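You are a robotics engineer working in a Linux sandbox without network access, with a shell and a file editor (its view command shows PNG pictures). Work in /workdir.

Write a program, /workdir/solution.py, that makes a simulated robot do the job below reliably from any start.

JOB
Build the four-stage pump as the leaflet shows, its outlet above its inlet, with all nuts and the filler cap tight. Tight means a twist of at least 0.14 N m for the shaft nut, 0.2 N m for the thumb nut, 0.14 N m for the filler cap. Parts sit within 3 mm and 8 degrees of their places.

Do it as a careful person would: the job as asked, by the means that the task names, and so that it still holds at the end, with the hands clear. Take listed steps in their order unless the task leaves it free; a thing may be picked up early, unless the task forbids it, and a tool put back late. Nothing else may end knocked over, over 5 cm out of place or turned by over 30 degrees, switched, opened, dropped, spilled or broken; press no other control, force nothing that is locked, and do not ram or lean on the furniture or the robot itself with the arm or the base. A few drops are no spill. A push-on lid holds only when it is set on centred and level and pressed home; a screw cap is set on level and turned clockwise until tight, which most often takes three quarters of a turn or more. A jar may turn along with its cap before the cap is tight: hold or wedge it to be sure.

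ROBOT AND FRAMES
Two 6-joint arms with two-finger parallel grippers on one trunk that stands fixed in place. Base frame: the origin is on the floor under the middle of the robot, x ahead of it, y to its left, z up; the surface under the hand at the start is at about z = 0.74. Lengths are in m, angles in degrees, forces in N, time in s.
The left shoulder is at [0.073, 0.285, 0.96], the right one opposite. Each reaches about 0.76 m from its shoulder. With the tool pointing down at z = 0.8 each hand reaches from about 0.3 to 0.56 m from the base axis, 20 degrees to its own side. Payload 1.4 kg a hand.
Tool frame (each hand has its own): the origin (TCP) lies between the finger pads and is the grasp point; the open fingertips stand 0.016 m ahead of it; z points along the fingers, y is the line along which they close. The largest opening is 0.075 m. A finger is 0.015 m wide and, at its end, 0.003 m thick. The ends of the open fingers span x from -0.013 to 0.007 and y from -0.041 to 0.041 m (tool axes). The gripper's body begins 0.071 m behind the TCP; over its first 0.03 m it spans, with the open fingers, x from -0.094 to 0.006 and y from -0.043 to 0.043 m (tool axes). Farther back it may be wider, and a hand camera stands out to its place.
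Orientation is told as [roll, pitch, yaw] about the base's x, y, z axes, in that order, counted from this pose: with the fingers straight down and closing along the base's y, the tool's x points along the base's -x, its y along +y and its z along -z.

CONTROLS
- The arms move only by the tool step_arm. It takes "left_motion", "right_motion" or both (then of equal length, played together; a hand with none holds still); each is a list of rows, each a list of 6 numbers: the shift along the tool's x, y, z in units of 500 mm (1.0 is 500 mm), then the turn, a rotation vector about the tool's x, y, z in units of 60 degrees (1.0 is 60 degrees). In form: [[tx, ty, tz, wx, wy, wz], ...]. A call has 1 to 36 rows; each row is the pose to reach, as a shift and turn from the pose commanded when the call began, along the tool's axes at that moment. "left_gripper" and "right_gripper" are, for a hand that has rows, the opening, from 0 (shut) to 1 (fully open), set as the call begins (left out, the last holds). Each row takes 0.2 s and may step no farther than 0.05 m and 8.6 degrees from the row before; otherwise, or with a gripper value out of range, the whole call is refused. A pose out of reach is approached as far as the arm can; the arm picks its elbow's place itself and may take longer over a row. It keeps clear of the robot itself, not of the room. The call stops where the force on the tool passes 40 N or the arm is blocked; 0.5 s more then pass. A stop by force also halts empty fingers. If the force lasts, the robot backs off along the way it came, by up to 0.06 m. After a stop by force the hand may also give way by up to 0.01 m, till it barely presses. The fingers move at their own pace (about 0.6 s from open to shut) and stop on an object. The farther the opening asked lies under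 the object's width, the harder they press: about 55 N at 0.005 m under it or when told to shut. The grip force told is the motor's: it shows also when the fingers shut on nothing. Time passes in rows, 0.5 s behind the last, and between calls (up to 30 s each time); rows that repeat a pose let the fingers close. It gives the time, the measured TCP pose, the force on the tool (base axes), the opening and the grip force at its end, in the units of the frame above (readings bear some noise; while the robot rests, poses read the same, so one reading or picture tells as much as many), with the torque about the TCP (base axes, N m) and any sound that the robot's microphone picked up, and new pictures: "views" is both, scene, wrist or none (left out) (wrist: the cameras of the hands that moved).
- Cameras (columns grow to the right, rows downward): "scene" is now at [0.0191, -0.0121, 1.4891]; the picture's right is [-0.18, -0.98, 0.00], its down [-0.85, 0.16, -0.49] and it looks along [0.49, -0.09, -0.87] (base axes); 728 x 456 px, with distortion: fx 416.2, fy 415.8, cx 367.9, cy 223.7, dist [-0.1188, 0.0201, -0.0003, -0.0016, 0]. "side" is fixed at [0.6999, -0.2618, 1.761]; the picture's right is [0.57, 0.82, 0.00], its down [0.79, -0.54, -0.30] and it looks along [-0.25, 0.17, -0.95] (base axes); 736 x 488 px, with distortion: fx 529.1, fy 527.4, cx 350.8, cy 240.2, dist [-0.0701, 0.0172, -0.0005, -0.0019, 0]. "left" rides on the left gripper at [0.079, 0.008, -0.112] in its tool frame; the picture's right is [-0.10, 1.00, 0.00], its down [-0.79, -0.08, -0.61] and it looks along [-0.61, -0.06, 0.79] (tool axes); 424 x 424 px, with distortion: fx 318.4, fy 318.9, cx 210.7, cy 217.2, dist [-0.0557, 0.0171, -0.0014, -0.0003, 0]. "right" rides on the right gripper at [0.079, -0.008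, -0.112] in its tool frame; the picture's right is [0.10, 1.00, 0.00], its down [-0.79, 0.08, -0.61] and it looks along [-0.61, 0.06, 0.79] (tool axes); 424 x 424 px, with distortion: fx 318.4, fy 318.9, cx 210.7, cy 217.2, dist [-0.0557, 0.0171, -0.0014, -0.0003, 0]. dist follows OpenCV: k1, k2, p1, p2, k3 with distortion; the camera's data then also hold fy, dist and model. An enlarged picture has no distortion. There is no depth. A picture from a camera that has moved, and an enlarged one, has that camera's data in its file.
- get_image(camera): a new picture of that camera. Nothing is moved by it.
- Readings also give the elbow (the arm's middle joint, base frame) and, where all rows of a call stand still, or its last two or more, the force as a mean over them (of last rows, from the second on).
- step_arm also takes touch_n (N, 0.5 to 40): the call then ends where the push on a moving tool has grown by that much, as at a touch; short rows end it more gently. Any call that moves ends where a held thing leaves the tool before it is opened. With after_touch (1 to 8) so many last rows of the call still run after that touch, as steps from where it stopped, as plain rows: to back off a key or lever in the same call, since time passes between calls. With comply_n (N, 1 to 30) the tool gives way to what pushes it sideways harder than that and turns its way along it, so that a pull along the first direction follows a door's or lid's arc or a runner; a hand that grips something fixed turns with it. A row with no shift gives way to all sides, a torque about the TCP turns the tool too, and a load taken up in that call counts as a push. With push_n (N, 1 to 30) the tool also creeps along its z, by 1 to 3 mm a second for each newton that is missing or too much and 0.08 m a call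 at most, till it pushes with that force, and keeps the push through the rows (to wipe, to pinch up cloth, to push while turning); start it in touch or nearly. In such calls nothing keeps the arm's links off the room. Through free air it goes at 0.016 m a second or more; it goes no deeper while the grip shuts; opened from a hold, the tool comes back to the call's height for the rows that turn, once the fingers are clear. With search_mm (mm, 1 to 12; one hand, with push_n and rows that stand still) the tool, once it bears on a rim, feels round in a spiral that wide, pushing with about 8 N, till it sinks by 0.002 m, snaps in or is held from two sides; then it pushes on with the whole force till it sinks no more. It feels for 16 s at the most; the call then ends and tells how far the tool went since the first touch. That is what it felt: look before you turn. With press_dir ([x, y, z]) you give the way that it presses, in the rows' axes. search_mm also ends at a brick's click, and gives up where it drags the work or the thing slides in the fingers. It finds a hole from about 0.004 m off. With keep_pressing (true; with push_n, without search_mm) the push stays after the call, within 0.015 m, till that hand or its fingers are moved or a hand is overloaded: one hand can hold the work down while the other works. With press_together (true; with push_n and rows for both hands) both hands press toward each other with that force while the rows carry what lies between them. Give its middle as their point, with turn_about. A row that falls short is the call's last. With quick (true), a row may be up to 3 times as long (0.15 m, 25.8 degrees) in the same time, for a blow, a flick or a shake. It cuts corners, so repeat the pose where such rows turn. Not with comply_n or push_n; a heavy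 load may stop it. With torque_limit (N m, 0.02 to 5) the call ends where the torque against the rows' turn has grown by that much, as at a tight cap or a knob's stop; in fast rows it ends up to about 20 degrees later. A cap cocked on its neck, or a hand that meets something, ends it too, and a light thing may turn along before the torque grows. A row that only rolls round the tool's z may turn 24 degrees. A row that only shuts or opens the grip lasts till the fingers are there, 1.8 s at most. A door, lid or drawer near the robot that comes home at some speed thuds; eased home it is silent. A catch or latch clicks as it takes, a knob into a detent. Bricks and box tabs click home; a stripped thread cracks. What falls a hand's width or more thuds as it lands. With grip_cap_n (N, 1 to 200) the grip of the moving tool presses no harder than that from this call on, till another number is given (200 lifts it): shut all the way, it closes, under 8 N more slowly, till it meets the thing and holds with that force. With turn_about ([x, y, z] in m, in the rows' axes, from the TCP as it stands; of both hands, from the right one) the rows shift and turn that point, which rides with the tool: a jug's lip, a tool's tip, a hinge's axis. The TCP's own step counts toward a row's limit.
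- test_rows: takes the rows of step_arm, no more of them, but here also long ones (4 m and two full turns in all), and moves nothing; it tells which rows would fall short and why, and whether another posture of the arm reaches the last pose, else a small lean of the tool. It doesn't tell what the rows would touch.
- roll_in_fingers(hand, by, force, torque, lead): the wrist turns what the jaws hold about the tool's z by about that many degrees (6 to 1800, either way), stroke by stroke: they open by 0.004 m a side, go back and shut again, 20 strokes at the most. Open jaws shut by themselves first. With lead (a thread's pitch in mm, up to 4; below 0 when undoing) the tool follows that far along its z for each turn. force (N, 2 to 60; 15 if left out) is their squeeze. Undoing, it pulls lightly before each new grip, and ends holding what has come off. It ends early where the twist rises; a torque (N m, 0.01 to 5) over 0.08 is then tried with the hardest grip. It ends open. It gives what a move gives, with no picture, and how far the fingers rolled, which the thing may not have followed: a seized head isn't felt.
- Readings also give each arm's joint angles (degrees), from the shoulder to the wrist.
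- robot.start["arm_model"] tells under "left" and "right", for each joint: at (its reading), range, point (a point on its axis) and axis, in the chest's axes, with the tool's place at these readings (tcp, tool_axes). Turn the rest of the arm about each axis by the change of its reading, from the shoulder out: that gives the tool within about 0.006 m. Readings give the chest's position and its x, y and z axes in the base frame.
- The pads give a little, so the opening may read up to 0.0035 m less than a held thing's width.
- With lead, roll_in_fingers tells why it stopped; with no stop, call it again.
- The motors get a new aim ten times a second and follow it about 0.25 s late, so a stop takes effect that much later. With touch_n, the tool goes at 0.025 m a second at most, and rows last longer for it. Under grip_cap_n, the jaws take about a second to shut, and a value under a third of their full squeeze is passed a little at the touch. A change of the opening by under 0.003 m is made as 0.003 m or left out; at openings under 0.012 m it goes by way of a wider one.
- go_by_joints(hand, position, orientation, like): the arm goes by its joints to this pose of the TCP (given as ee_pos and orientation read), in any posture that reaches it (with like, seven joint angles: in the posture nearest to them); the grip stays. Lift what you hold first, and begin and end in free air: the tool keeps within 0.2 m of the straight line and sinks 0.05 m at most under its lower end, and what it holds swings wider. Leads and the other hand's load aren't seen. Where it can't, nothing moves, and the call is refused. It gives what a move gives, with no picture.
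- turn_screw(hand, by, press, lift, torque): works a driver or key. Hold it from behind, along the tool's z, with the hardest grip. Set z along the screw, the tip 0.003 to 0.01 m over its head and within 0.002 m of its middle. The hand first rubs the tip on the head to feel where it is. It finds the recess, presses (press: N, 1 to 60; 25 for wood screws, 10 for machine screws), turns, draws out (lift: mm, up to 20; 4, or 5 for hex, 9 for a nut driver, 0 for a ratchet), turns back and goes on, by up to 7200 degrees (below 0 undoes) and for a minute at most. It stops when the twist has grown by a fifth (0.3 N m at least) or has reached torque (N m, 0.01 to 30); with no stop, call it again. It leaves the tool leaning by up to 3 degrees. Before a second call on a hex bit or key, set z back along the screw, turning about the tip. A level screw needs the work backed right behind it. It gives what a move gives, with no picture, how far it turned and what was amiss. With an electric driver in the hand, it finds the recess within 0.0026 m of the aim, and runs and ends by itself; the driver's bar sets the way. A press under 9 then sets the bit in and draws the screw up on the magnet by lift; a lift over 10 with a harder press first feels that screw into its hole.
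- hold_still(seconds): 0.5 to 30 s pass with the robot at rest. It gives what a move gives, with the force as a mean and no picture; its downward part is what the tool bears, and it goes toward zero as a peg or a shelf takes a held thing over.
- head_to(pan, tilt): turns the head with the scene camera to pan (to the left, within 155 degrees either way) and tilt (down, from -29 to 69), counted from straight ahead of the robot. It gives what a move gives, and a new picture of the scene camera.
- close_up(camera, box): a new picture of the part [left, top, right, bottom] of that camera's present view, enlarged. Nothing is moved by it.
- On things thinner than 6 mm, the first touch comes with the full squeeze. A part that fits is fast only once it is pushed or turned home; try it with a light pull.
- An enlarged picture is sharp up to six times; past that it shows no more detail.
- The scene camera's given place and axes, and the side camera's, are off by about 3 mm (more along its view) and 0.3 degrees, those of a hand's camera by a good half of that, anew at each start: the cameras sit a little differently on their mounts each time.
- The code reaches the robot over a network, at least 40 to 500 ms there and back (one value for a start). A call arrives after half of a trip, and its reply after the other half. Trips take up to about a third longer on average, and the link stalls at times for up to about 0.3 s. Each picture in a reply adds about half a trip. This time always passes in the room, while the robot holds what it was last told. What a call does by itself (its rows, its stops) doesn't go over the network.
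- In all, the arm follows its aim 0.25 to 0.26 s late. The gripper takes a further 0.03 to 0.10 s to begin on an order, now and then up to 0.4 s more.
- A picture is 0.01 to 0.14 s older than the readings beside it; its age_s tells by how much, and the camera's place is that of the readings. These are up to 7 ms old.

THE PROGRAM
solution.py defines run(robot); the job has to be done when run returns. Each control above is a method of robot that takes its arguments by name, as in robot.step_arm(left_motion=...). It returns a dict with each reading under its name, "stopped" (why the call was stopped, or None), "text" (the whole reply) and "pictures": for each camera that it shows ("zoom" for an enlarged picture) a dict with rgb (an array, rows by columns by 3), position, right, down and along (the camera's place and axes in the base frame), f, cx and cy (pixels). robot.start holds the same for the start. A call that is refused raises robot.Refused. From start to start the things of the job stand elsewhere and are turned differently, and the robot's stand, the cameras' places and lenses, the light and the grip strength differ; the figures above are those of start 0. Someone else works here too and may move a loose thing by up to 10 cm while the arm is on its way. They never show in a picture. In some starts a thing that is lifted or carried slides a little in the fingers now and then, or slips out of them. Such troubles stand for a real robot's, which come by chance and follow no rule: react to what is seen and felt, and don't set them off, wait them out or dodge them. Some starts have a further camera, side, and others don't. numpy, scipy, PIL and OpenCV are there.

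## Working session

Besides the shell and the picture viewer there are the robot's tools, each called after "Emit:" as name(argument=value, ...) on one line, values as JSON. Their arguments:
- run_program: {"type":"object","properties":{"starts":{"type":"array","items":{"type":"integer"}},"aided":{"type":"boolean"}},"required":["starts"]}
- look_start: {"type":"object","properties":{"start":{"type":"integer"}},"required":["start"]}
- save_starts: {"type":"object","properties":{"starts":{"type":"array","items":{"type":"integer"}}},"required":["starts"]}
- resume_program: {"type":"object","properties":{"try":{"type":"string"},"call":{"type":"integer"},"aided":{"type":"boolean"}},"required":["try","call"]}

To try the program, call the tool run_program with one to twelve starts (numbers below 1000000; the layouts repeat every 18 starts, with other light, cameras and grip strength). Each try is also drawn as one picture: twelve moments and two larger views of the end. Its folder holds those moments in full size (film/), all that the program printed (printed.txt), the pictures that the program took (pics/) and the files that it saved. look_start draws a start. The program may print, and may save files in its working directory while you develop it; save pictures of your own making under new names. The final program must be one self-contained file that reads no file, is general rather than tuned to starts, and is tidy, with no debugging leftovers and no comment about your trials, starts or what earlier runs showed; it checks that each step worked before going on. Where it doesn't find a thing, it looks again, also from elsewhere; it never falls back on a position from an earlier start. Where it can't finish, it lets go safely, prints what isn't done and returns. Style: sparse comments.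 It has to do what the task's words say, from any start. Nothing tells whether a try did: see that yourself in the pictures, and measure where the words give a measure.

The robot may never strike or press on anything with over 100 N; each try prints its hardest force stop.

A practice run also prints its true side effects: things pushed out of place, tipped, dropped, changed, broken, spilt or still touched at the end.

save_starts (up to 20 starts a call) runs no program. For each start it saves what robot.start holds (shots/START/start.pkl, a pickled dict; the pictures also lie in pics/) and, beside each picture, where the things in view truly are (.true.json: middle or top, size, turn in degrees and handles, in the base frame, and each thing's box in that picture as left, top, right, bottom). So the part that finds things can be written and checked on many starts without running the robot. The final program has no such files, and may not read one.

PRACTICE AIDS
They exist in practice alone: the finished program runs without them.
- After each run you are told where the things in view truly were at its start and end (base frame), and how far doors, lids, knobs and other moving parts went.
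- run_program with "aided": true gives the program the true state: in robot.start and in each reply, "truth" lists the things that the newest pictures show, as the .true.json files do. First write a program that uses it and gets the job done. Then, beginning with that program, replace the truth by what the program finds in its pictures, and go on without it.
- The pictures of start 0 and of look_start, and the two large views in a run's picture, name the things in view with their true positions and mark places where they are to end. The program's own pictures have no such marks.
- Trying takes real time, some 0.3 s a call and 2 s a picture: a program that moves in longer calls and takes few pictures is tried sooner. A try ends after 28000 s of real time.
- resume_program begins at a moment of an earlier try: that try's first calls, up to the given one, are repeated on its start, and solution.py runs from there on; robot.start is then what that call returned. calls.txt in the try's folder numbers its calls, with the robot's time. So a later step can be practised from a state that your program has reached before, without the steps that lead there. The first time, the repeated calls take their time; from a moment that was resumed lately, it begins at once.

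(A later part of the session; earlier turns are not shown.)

View /tmp/m.png

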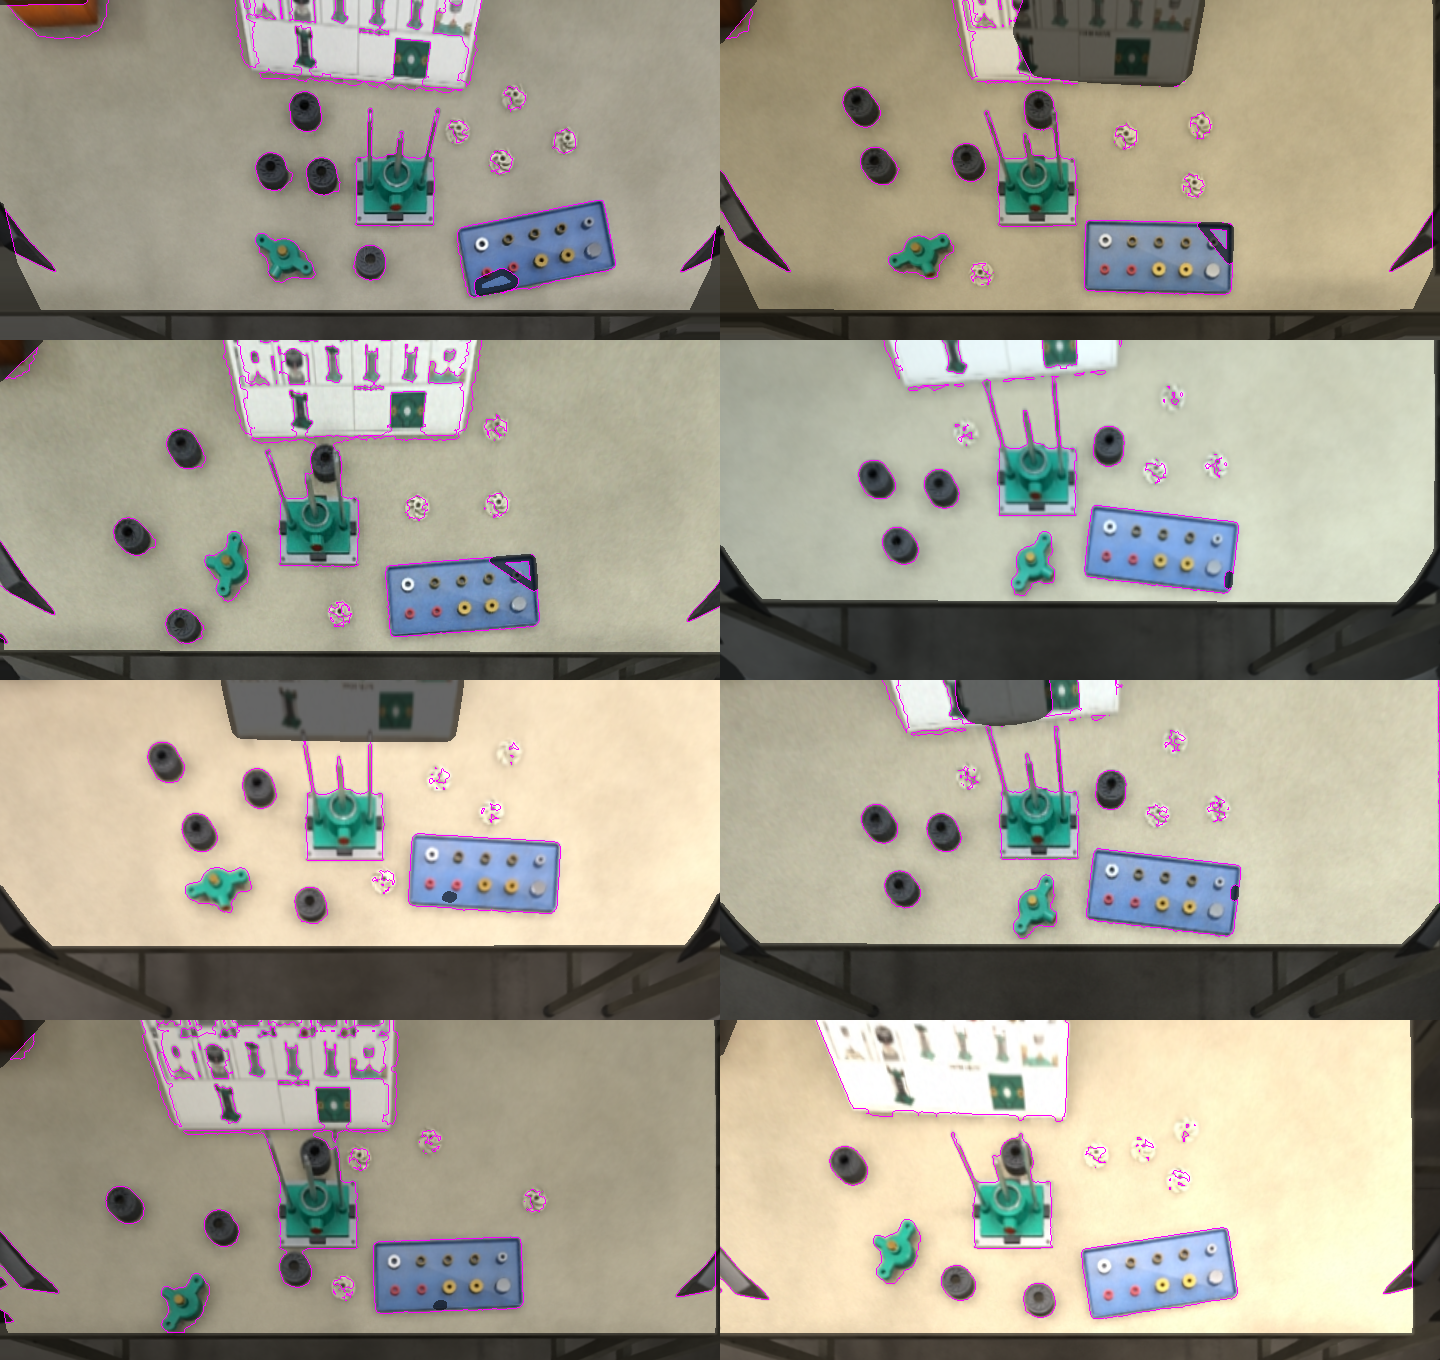

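```bash
cd /workdir; ls; ls src dev; wc -l src/*; cat src/a_geometry.py src/b_vision.py
```

```text
dev
pics
runs
shots
solution.py
src
start0
tools
dev:
build.sh
common.py
harness.py
l.sh
lib.py
sub.py
v.py

src:
a_geometry.py
b_vision.py
c_models.py
d_arm.py
e_bench.py
f_plan.py
g_survey.py
h_job.py
  131 src/a_geometry.py
  251 src/b_vision.py
  199 src/c_models.py
  220 src/d_arm.py
  161 src/e_bench.py
  157 src/f_plan.py
   81 src/g_survey.py
  369 src/h_job.py
 1569 total
"""Builds the four-stage pump with two arms, guided by the head and hand cameras."""
from functools import lru_cache
from types import SimpleNamespace

import cv2
import numpy as np
from scipy import ndimage
from scipy.spatial.transform import Rotation

UP = np.array([0.0, 0.0, 1.0])
FLIP = np.diag([-1.0, 1.0, -1.0])
EYE = np.eye(3)
DEG = np.pi / 180


class Trouble(Exception):
    """A step did not work out."""


def unit(v):
    return v / np.linalg.norm(v, axis=-1, keepdims=True)


def wrap(a, period=360.0):
    return (a + period / 2) % period - period / 2


def rotation(vector):
    return Rotation.from_rotvec(vector).as_matrix()


def rotvec(R):
    return Rotation.from_matrix(R).as_rotvec()


def about(axis, angle):
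    """Rotations by angles in radians about the x (0), y (1) or z (2) axis."""
    R = np.zeros(np.shape(angle) + (3, 3))
    i, j = (axis + 1) % 3, (axis + 2) % 3
    R[..., axis, axis] = 1
    R[..., i, i] = R[..., j, j] = np.cos(angle)
    R[..., j, i] = np.sin(angle)
    R[..., i, j] = -np.sin(angle)
    return R


def apply(R, v):
    return (R @ np.asarray(v, float)[..., None])[..., 0]


def leaning(heading, lean):
    """Tool axes with a level closing line and the fingers leaning toward the heading."""
    return about(2, np.multiply(heading, DEG)) @ about(1, np.multiply(lean, -DEG)) @ FLIP


def toward(heading):
    return about(2, np.multiply(heading, DEG))[..., 0]


def bearing(v):
    return np.arctan2(v[..., 1], v[..., 0]) / DEG


def box_points(middle, half):
    return middle + np.array([[x, y, z] for x in (-1, 1) for y in (-1, 1) for z in (-1, 1)]) * half


def upright(R):
    """The least turn that stands these axes upright."""
    return rotation(np.cross(R[:, 2], UP))


class Linkage:
    """Closed-form kinematics of one arm; all six angles are zero with the tool straight down."""

    SHOULDER, UPPER, FORE, WRIST = 0.02, 0.264, (0.245, 0.06), 0.0739
    HAND = np.array([0.044, 0.0, 0.1663])

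    def __init__(self, start, hand):
        model = start["arm_model"][hand]
        points = np.array(model["point"]) @ np.array(start["chest axes"]) + start["chest position"]
        self.base = np.array([points[0, 0], points[0, 1], points[1, 2]])
        side = 1 if hand == "left" else -1
        self.signs = np.array([-side, 1, 1, 1, side, side])
        self.limits = np.sort(self.from_readings(np.transpose(model["range"])).T, axis=1)

    def from_readings(self, readings):
        return (np.array(readings, float)[..., [0, 1, 3, 4, 5, 6]] - [0, 0, 90, 90, 90, 0]) * self.signs * DEG

    def joints(self, q):
        """Places of the elbow, the forearm's end and the wrist, and the hand's turn."""
        swing = about(2, q[..., 0])
        pitch = np.cumsum(q[..., 1:4], axis=-1)
        upper, fore, wrist = (swing @ about(1, pitch[..., k]) for k in range(3))
        elbow = self.base + swing[..., 0] * self.SHOULDER + upper[..., 2] * self.UPPER
        end = elbow + fore[..., 0] * self.FORE[0] + fore[..., 2] * self.FORE[1]
        return elbow, end, end - wrist[..., 2] * self.WRIST, wrist @ about(0, q[..., 4]) @ about(2, q[..., 5])

    def forward(self, q):
        _, _, wrist, turn = self.joints(q)
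        return wrist - turn @ self.HAND, turn @ FLIP

    def inverse(self, p, R):
        """Joint angles; not a number where the pose is beyond the arm's length."""
        turn = R @ FLIP
        w = p + turn @ self.HAND - self.base
        swing = np.arctan2(w[..., 1], w[..., 0])
        M = about(2, -swing) @ turn
        pitch = np.arctan2(M[..., 0, 2], M[..., 2, 2])
        x = np.hypot(w[..., 0], w[..., 1]) - self.SHOULDER + self.WRIST * np.sin(pitch)
        z = w[..., 2] + self.WRIST * np.cos(pitch)
        fore = np.hypot(*self.FORE)
        cosine = (x * x + z * z - self.UPPER ** 2 - fore ** 2) / (2 * self.UPPER * fore)
        bend = np.arccos(np.where(np.abs(cosine) < 1, cosine, np.nan))
        shoulder = np.arctan2(x, z) - np.arctan2(fore * np.sin(bend), self.UPPER + fore * np.cos(bend))
        elbow = bend - np.arctan2(*self.FORE)
        return np.stack([swing, shoulder, elbow, pitch - shoulder - elbow,
                         -np.arcsin(M[..., 1, 2]), np.arctan2(M[..., 1, 0], M[..., 1, 1])], axis=-1)

    def refined(self, q, p, R):
        """Joint angles near q that agree with a measured pose."""
        places, axes = self.forward(q + np.vstack([np.zeros(6), 1e-3 * np.eye(6)]))
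        misses = np.c_[(p - places) / 0.0001, rotvec(R @ axes.transpose(0, 2, 1)) / (0.04 * DEG)]
        J = (misses[0] - misses[1:]).T / 1e-3
        return q + np.linalg.solve(J.T @ J + np.eye(6) / (0.06 * DEG) ** 2, J.T @ misses[0])

    def margin(self, q):
        """Degrees left to the nearest joint limit; a nearly straight elbow counts as one."""
        room = np.minimum(q - self.limits[:, 0], self.limits[:, 1] - q).min(axis=-1)
        bend = q[..., 2] + np.arctan2(*self.FORE)
        return np.nan_to_num(np.minimum(room, (bend - 9 * DEG) / 4) / DEG, nan=-90.0)


# ---------------------------------------------------------------- pictures and edge models

LIGHT, GREEN, RED, WARM, ANY = range(5)


class View:
    """An undistorted picture with its camera's pose."""

    def __init__(self, picture):
        self.p = np.array(picture["position"], float)
        self.R = Rotation.from_matrix(np.c_[picture["right"], picture["down"], picture["along"]]).as_matrix()
        self.f = np.array([picture["f"], picture.get("fy", picture["f"])])
        self.c = np.array([picture["cx"], picture["cy"]])
        self.dist = np.array(picture.get("dist", np.zeros(5)), float)
        self.K = np.array([[self.f[0], 0, self.c[0]], [0, self.f[1], self.c[1]], [0, 0, 1]])
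        self.rgb = np.ascontiguousarray(picture["rgb"])
        if self.dist.any():
            self.rgb = cv2.undistort(self.rgb, self.K, self.dist)
        self.size = np.array(self.rgb.shape[1::-1])
        r, g, b = cv2.split(cv2.GaussianBlur(self.rgb.astype(np.float32), (0, 0), 0.8) / 100)
        self.channels = np.dstack([(r + g + b) / 3, g - r, r - g, (r + g) / 2 - b])
        self.mask = np.zeros(self.rgb.shape[:2], np.uint8)

    def pixel(self, X, camera=None):
        p, R = camera or (self.p, self.R)
        Y = (X - p) @ R
        return Y[..., :2] / np.maximum(Y[..., 2:], 1e-3) * self.f + self.c

    def ray(self, uv):
        n = (np.asarray(uv, float) - self.c) / self.f
        return np.concatenate([n, np.ones(n.shape[:-1] + (1,))], -1) @ self.R.T

    def on_level(self, uv, z):
        d = self.ray(uv)
        return self.p + d * (z - self.p[2]) / d[..., 2:]

    def seen_from(self, t, R):
        """The camera's pose in the frame of a thing at (t, R)."""
        return (self.p - t) @ R, R.T @ self.R

    def sample(self, X, image=None):
        u = self.pixel(X).astype(np.float32).reshape(X.shape[0], -1, 2)
        image = self.rgb if image is None else image
        values = cv2.remap(image, u[..., 0], u[..., 1], cv2.INTER_LINEAR, borderMode=cv2.BORDER_REPLICATE)
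        return values.reshape(X.shape[:-1] + image.shape[2:]).astype(np.float32)

    def shows(self, X, camera=None, border=3):
        u = self.pixel(X, camera)
        k = np.clip(u, 0, self.size - 1).astype(int)
        return (u > border).all(-1) & (u < self.size - 1 - border).all(-1) & (self.mask[k[..., 1], k[..., 0]] == 0)

    def cover(self, X, grow=2):
        """Masks the convex outline of these points."""
        outline = cv2.convexHull(np.clip(self.pixel(X), -5000, 5000).astype(np.int32))
        cv2.fillConvexPoly(self.mask, outline, 1)
        cv2.polylines(self.mask, [outline], True, 1, 2 * grow + 1)

    def box_round(self, X, camera=None):
        """The part of this camera's raw picture that holds the points."""
        p, R = camera or (self.p, self.R)
        u = cv2.projectPoints((X - p) @ R, np.zeros(3), np.zeros(3), self.K, self.dist)[0][:, 0]
        half = self.size / 2 * np.clip((np.ptp(u, axis=0) / self.size).max(), 1 / 6, 0.97)
        middle = np.clip((u.min(0) + u.max(0)) / 2, half, self.size - half)
        return [float(v) for v in np.r_[middle - half, middle + half]]


# An edge model has one row a point: place, tangent, outward direction, channel, sign of the step outward.
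def edge_points(X, tangent, outward, channel, sign):
    n = len(X)
    return np.c_[X, np.broadcast_to(tangent, (n, 3)), np.broadcast_to(outward, (n, 3)),
                 np.full(n, channel), np.full(n, sign)]


def line(a, b, outward, channel=ANY, sign=0, n=12):
    a, b = np.array(a, float), np.array(b, float)
    return edge_points(a + (np.arange(n)[:, None] + 0.5) / n * (b - a), unit(b - a), outward, channel, sign)


def ring(centre, radius, channel=ANY, sign=0, n=36, middle=0.0, half=180.0, axes=EYE):
    a = (middle - half + 2 * half * (np.arange(n) + 0.5) / n) * DEG
    outward = np.outer(np.cos(a), axes[0]) + np.outer(np.sin(a), axes[1])
    tangent = np.outer(-np.sin(a), axes[0]) + np.outer(np.cos(a), axes[1])
    return edge_points(centre + radius * outward, tangent, outward, channel, sign)


def flanks(centre, radius, low, high, eye, channel=ANY, sign=0, n=10):
    """The two outlines of an upright cylinder."""
    foot = np.array([centre[0], centre[1], 0])
    spread = np.arccos(min(radius / np.hypot(*(eye - foot)[:2]), 1)) / DEG
    sides = [toward(bearing(eye - foot) + s * spread) for s in (-1, 1)]
    return np.vstack([line(foot + radius * o + low * UP, foot + radius * o + high * UP, o, channel, sign, n)
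                      for o in sides])


def unhidden(E, eye, cylinders=(), boxes=(), slack=0.0004):
    X = E[:, :3]
    d = eye - X
    d = np.where(np.abs(d) < 1e-9, 1e-9, d)
    hidden = np.zeros(len(X), bool)
    for x, y, radius, low, high in cylinders:
        o = X[:, :2] - [x, y]
        a, b = (d[:, :2] ** 2).sum(1), (o * d[:, :2]).sum(1)
        disc = b * b - a * ((o * o).sum(1) - (radius - slack) ** 2)
        root = np.sqrt(np.maximum(disc, 0))
        u, v = (low + slack - X[:, 2]) / d[:, 2], (high - slack - X[:, 2]) / d[:, 2]
        enter = np.maximum((-b - root) / a, np.minimum(u, v)).clip(min=0)
        hidden |= (disc > 0) & (enter < np.minimum((-b + root) / a, np.maximum(u, v)).clip(max=1))
    for low, high in boxes:
        u, v = (np.add(low, slack) - X) / d, (np.subtract(high, slack) - X) / d
        hidden |= np.minimum(u, v).max(1).clip(min=0) < np.maximum(u, v).min(1).clip(max=1)
    return E[~hidden]


def edge_pixels(view, E, camera):
    u = view.pixel(E[:, :3], camera)
    tangent = unit(view.pixel(E[:, :3] + 1e-4 * E[:, 3:6], camera) - u + 1e-9)
    normal = tangent[:, ::-1] * [1, -1]
    outward = view.pixel(E[:, :3] + 1e-4 * E[:, 6:9], camera) - u
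    return u, normal * np.where((outward * normal).sum(1) < 0, -1, 1)[:, None], tangent


def find_steps(view, E, u, normal, tangent, span):
    """Offsets and strengths of the steps in colour across each edge point."""
    k = np.arange(-span - 1, span + 2)
    profile = 0
    for side in (-1.5, 0, 1.5):
        xy = (u[:, None] + side * tangent[:, None] + k[None, :, None] * normal[:, None]).astype(np.float32)
        profile = profile + cv2.remap(view.channels, xy[..., 0], xy[..., 1], cv2.INTER_LINEAR,
                                      borderMode=cv2.BORDER_REPLICATE) / 3
    G = (profile[:, 2:] - profile[:, :-2]) / 2
    channel = E[:, 9].astype(int)
    signed = np.take_along_axis(G, np.minimum(channel, WARM)[:, None, None], 2)[..., 0] * E[:, 10:11]
    either = np.sqrt(G[..., LIGHT] ** 2 + G[..., GREEN] ** 2 + 2 * G[..., WARM] ** 2)
    S = np.where((channel == ANY)[:, None], either, signed.clip(min=0))
    S = S / (profile[..., LIGHT].mean(1, keepdims=True) + 0.15)
    before, here, after = S[:, :-2], S[:, 1:-1], S[:, 2:]
    peak = (here > before) & (here >= after) & (here > 0.012) & (here > 0.3 * here.max(1, keepdims=True))
    offset = np.arange(1 - span, span) + 0.5 * (before - after) / np.where(peak, before - 2 * here + after, -1)
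    return np.where(peak, offset, 1e3), here


def likely_shifts(view, E, camera, reach, count):
    """Shifts in the picture that lay the model's edges on those seen."""
    k = max(1, int(np.ceil(reach / 22)))
    w, h = view.size // k
    small = cv2.resize(view.channels[:h * k, :w * k], (w, h), interpolation=cv2.INTER_AREA)
    small = cv2.GaussianBlur(small, (0, 0), 1.0)
    free = cv2.resize(view.mask, (w, h), interpolation=cv2.INTER_NEAREST)[..., None] == 0
    m = int(np.ceil(reach / k))
    gy, gx = (np.pad(g * free / (small[..., :1] + 0.15), ((m + 1, m + 2), (m + 1, m + 2), (0, 0)))
              for g in np.gradient(small, axis=(0, 1)))
    u, normal, _ = edge_pixels(view, E, camera)
    votes = np.zeros((2 * m + 1, 2 * m + 1), np.float32)
    for (x, y), n, e in zip(np.round((u + 0.5) / k + 0.5).astype(int), normal.astype(np.float32), E):
        dx, dy = gx[y:y + 2 * m + 1, x:x + 2 * m + 1], gy[y:y + 2 * m + 1, x:x + 2 * m + 1]
        across, along = dx * n[0] + dy * n[1], dx * n[1] - dy * n[0]
        if e[9] == ANY:
            weights = np.float32([1, 1, 0, 2])
            vote = 0.6 * (np.sqrt(across ** 2 @ weights) - np.sqrt(along ** 2 @ weights))
        else:
            vote = across[..., int(e[9])] * e[10] - 0.7 * np.abs(along[..., int(e[9])])
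        vote = vote.clip(min=0)
        votes += vote / (vote + 0.03)
    shifts = []
    for _ in range(count):
        y, x = np.unravel_index(votes.argmax(), votes.shape)
        shifts.append(np.array([x - m, y - m], float) * k)
        votes[max(0, y - 3):y + 4, max(0, x - 3):x + 4] = 0
    return shifts, k


def pixel_motion(view, X, t, R):
    """Motion in the picture of a thing's points for each of its six twists."""
    W = X @ R.T
    Y = (W + t - view.p) @ view.R
    D = view.R.T[None, :2] - (Y[:, :2] / Y[:, 2:])[:, :, None] * view.R.T[None, 2:]
    D = D * view.f[None, :, None] / Y[:, 2, None, None]
    return np.concatenate([D, np.cross(W[:, None], D)], 2)


class Fit:
    """A model laid on a picture: its pose, how sure that is, and how well the edges agree."""

    def __init__(self, t, R, score=-1.0, cov=None):
        self.t, self.R, self.score, self.cov = t, R, score, cov


def twisted(t, R, twist):
    return t + twist[:3], rotation(twist[3:]) @ R


def slack(shift, turn):
    """One-sigma twists from shifts in mm and turns in degrees along the base axes."""
    return np.diag(np.r_[np.broadcast_to(shift, 3) / 1000, np.broadcast_to(turn, 3) * DEG])


def fit_model(view, model, t0, R0, B, count=3, noise=1.5):
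    """Pose of a model near (t0, R0); the columns of B are the one-sigma twists that it may be off by."""
    def visible(t, R):
        camera = view.seen_from(t, R)
        E = model(camera[0])
        return E[view.shows(E[:, :3], camera)], camera

    best = Fit(t0, R0)
    first, camera = visible(t0, R0)
    if len(first) < 8:
        return best
    motion = pixel_motion(view, first[:, :3], t0, R0) @ B
    common = motion.mean(0)
    shifts, grain = likely_shifts(view, first, camera, np.clip(3 * np.linalg.norm(common, 2), 6, 130), count)
    wide = np.clip(2 * np.sqrt(((motion - common) ** 2).sum((1, 2)).mean()), 2 * grain + 3, 22)
    for shift in shifts:
        x = common.T @ np.linalg.solve(common @ common.T + np.eye(2), shift)
        for span in (wide, wide * 0.6 + 1, wide * 0.3 + 2, 4, 3):
            t, R = twisted(t0, R0, B @ x)
            E, camera = visible(t, R)
            if len(E) < 8:
                break
            u, normal, tangent = edge_pixels(view, E, camera)
            offsets, strengths = find_steps(view, E, u, normal, tangent, int(span) + 2)
            A = np.einsum("ni,nij->nj", normal, pixel_motion(view, E[:, :3], t, R)) @ B
            relative = strengths / (strengths.max(1, keepdims=True) + 1e-6)
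            rows, start = np.arange(len(E)), x
            for scale in np.geomspace(span * 0.6, max(span * 0.25, 0.8), 4):
                misses = offsets - (A @ (x - start))[:, None]
                pick = np.argmax(relative / (1 + (misses / scale) ** 2), 1)
                miss, clear = misses[rows, pick], strengths[rows, pick] / (strengths[rows, pick] + 0.02)
                weight = clear / (1 + (miss / scale) ** 2) ** 2 / max(noise, scale) ** 2
                H = (A * weight[:, None]).T @ A + np.eye(len(x))
                x = x + np.linalg.solve(H, A.T @ (weight * miss) - x)
        else:
            score = (np.exp(-0.5 * miss ** 2) * clear).sum() / max(len(E), len(first)) - 0.002 * x @ x
            if score > best.score:
                best = Fit(*twisted(t0, R0, B @ x), score, B @ np.linalg.inv(H) @ B.T)
    return best


def search_model(view, model, t0, R0, B, enough=0.5, tries=12):
    """Fits anew from spread guesses of distance and turn until the fit is good."""
    guesses = np.random.default_rng(0).normal(size=(tries, B.shape[1]))
    best = fit_model(view, model, t0, R0, B)
    for guess in guesses:
        if best.score > enough:
            break
        t, R = twisted(t0, R0, B @ guess)
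        back = rotation(np.cross(unit(t - view.p), unit(t0 - view.p)))
        fit = fit_model(view, model, view.p + back @ (t - view.p), back @ R, B, count=2)
        best = max(best, fit, key=lambda f: f.score)
    return best
```

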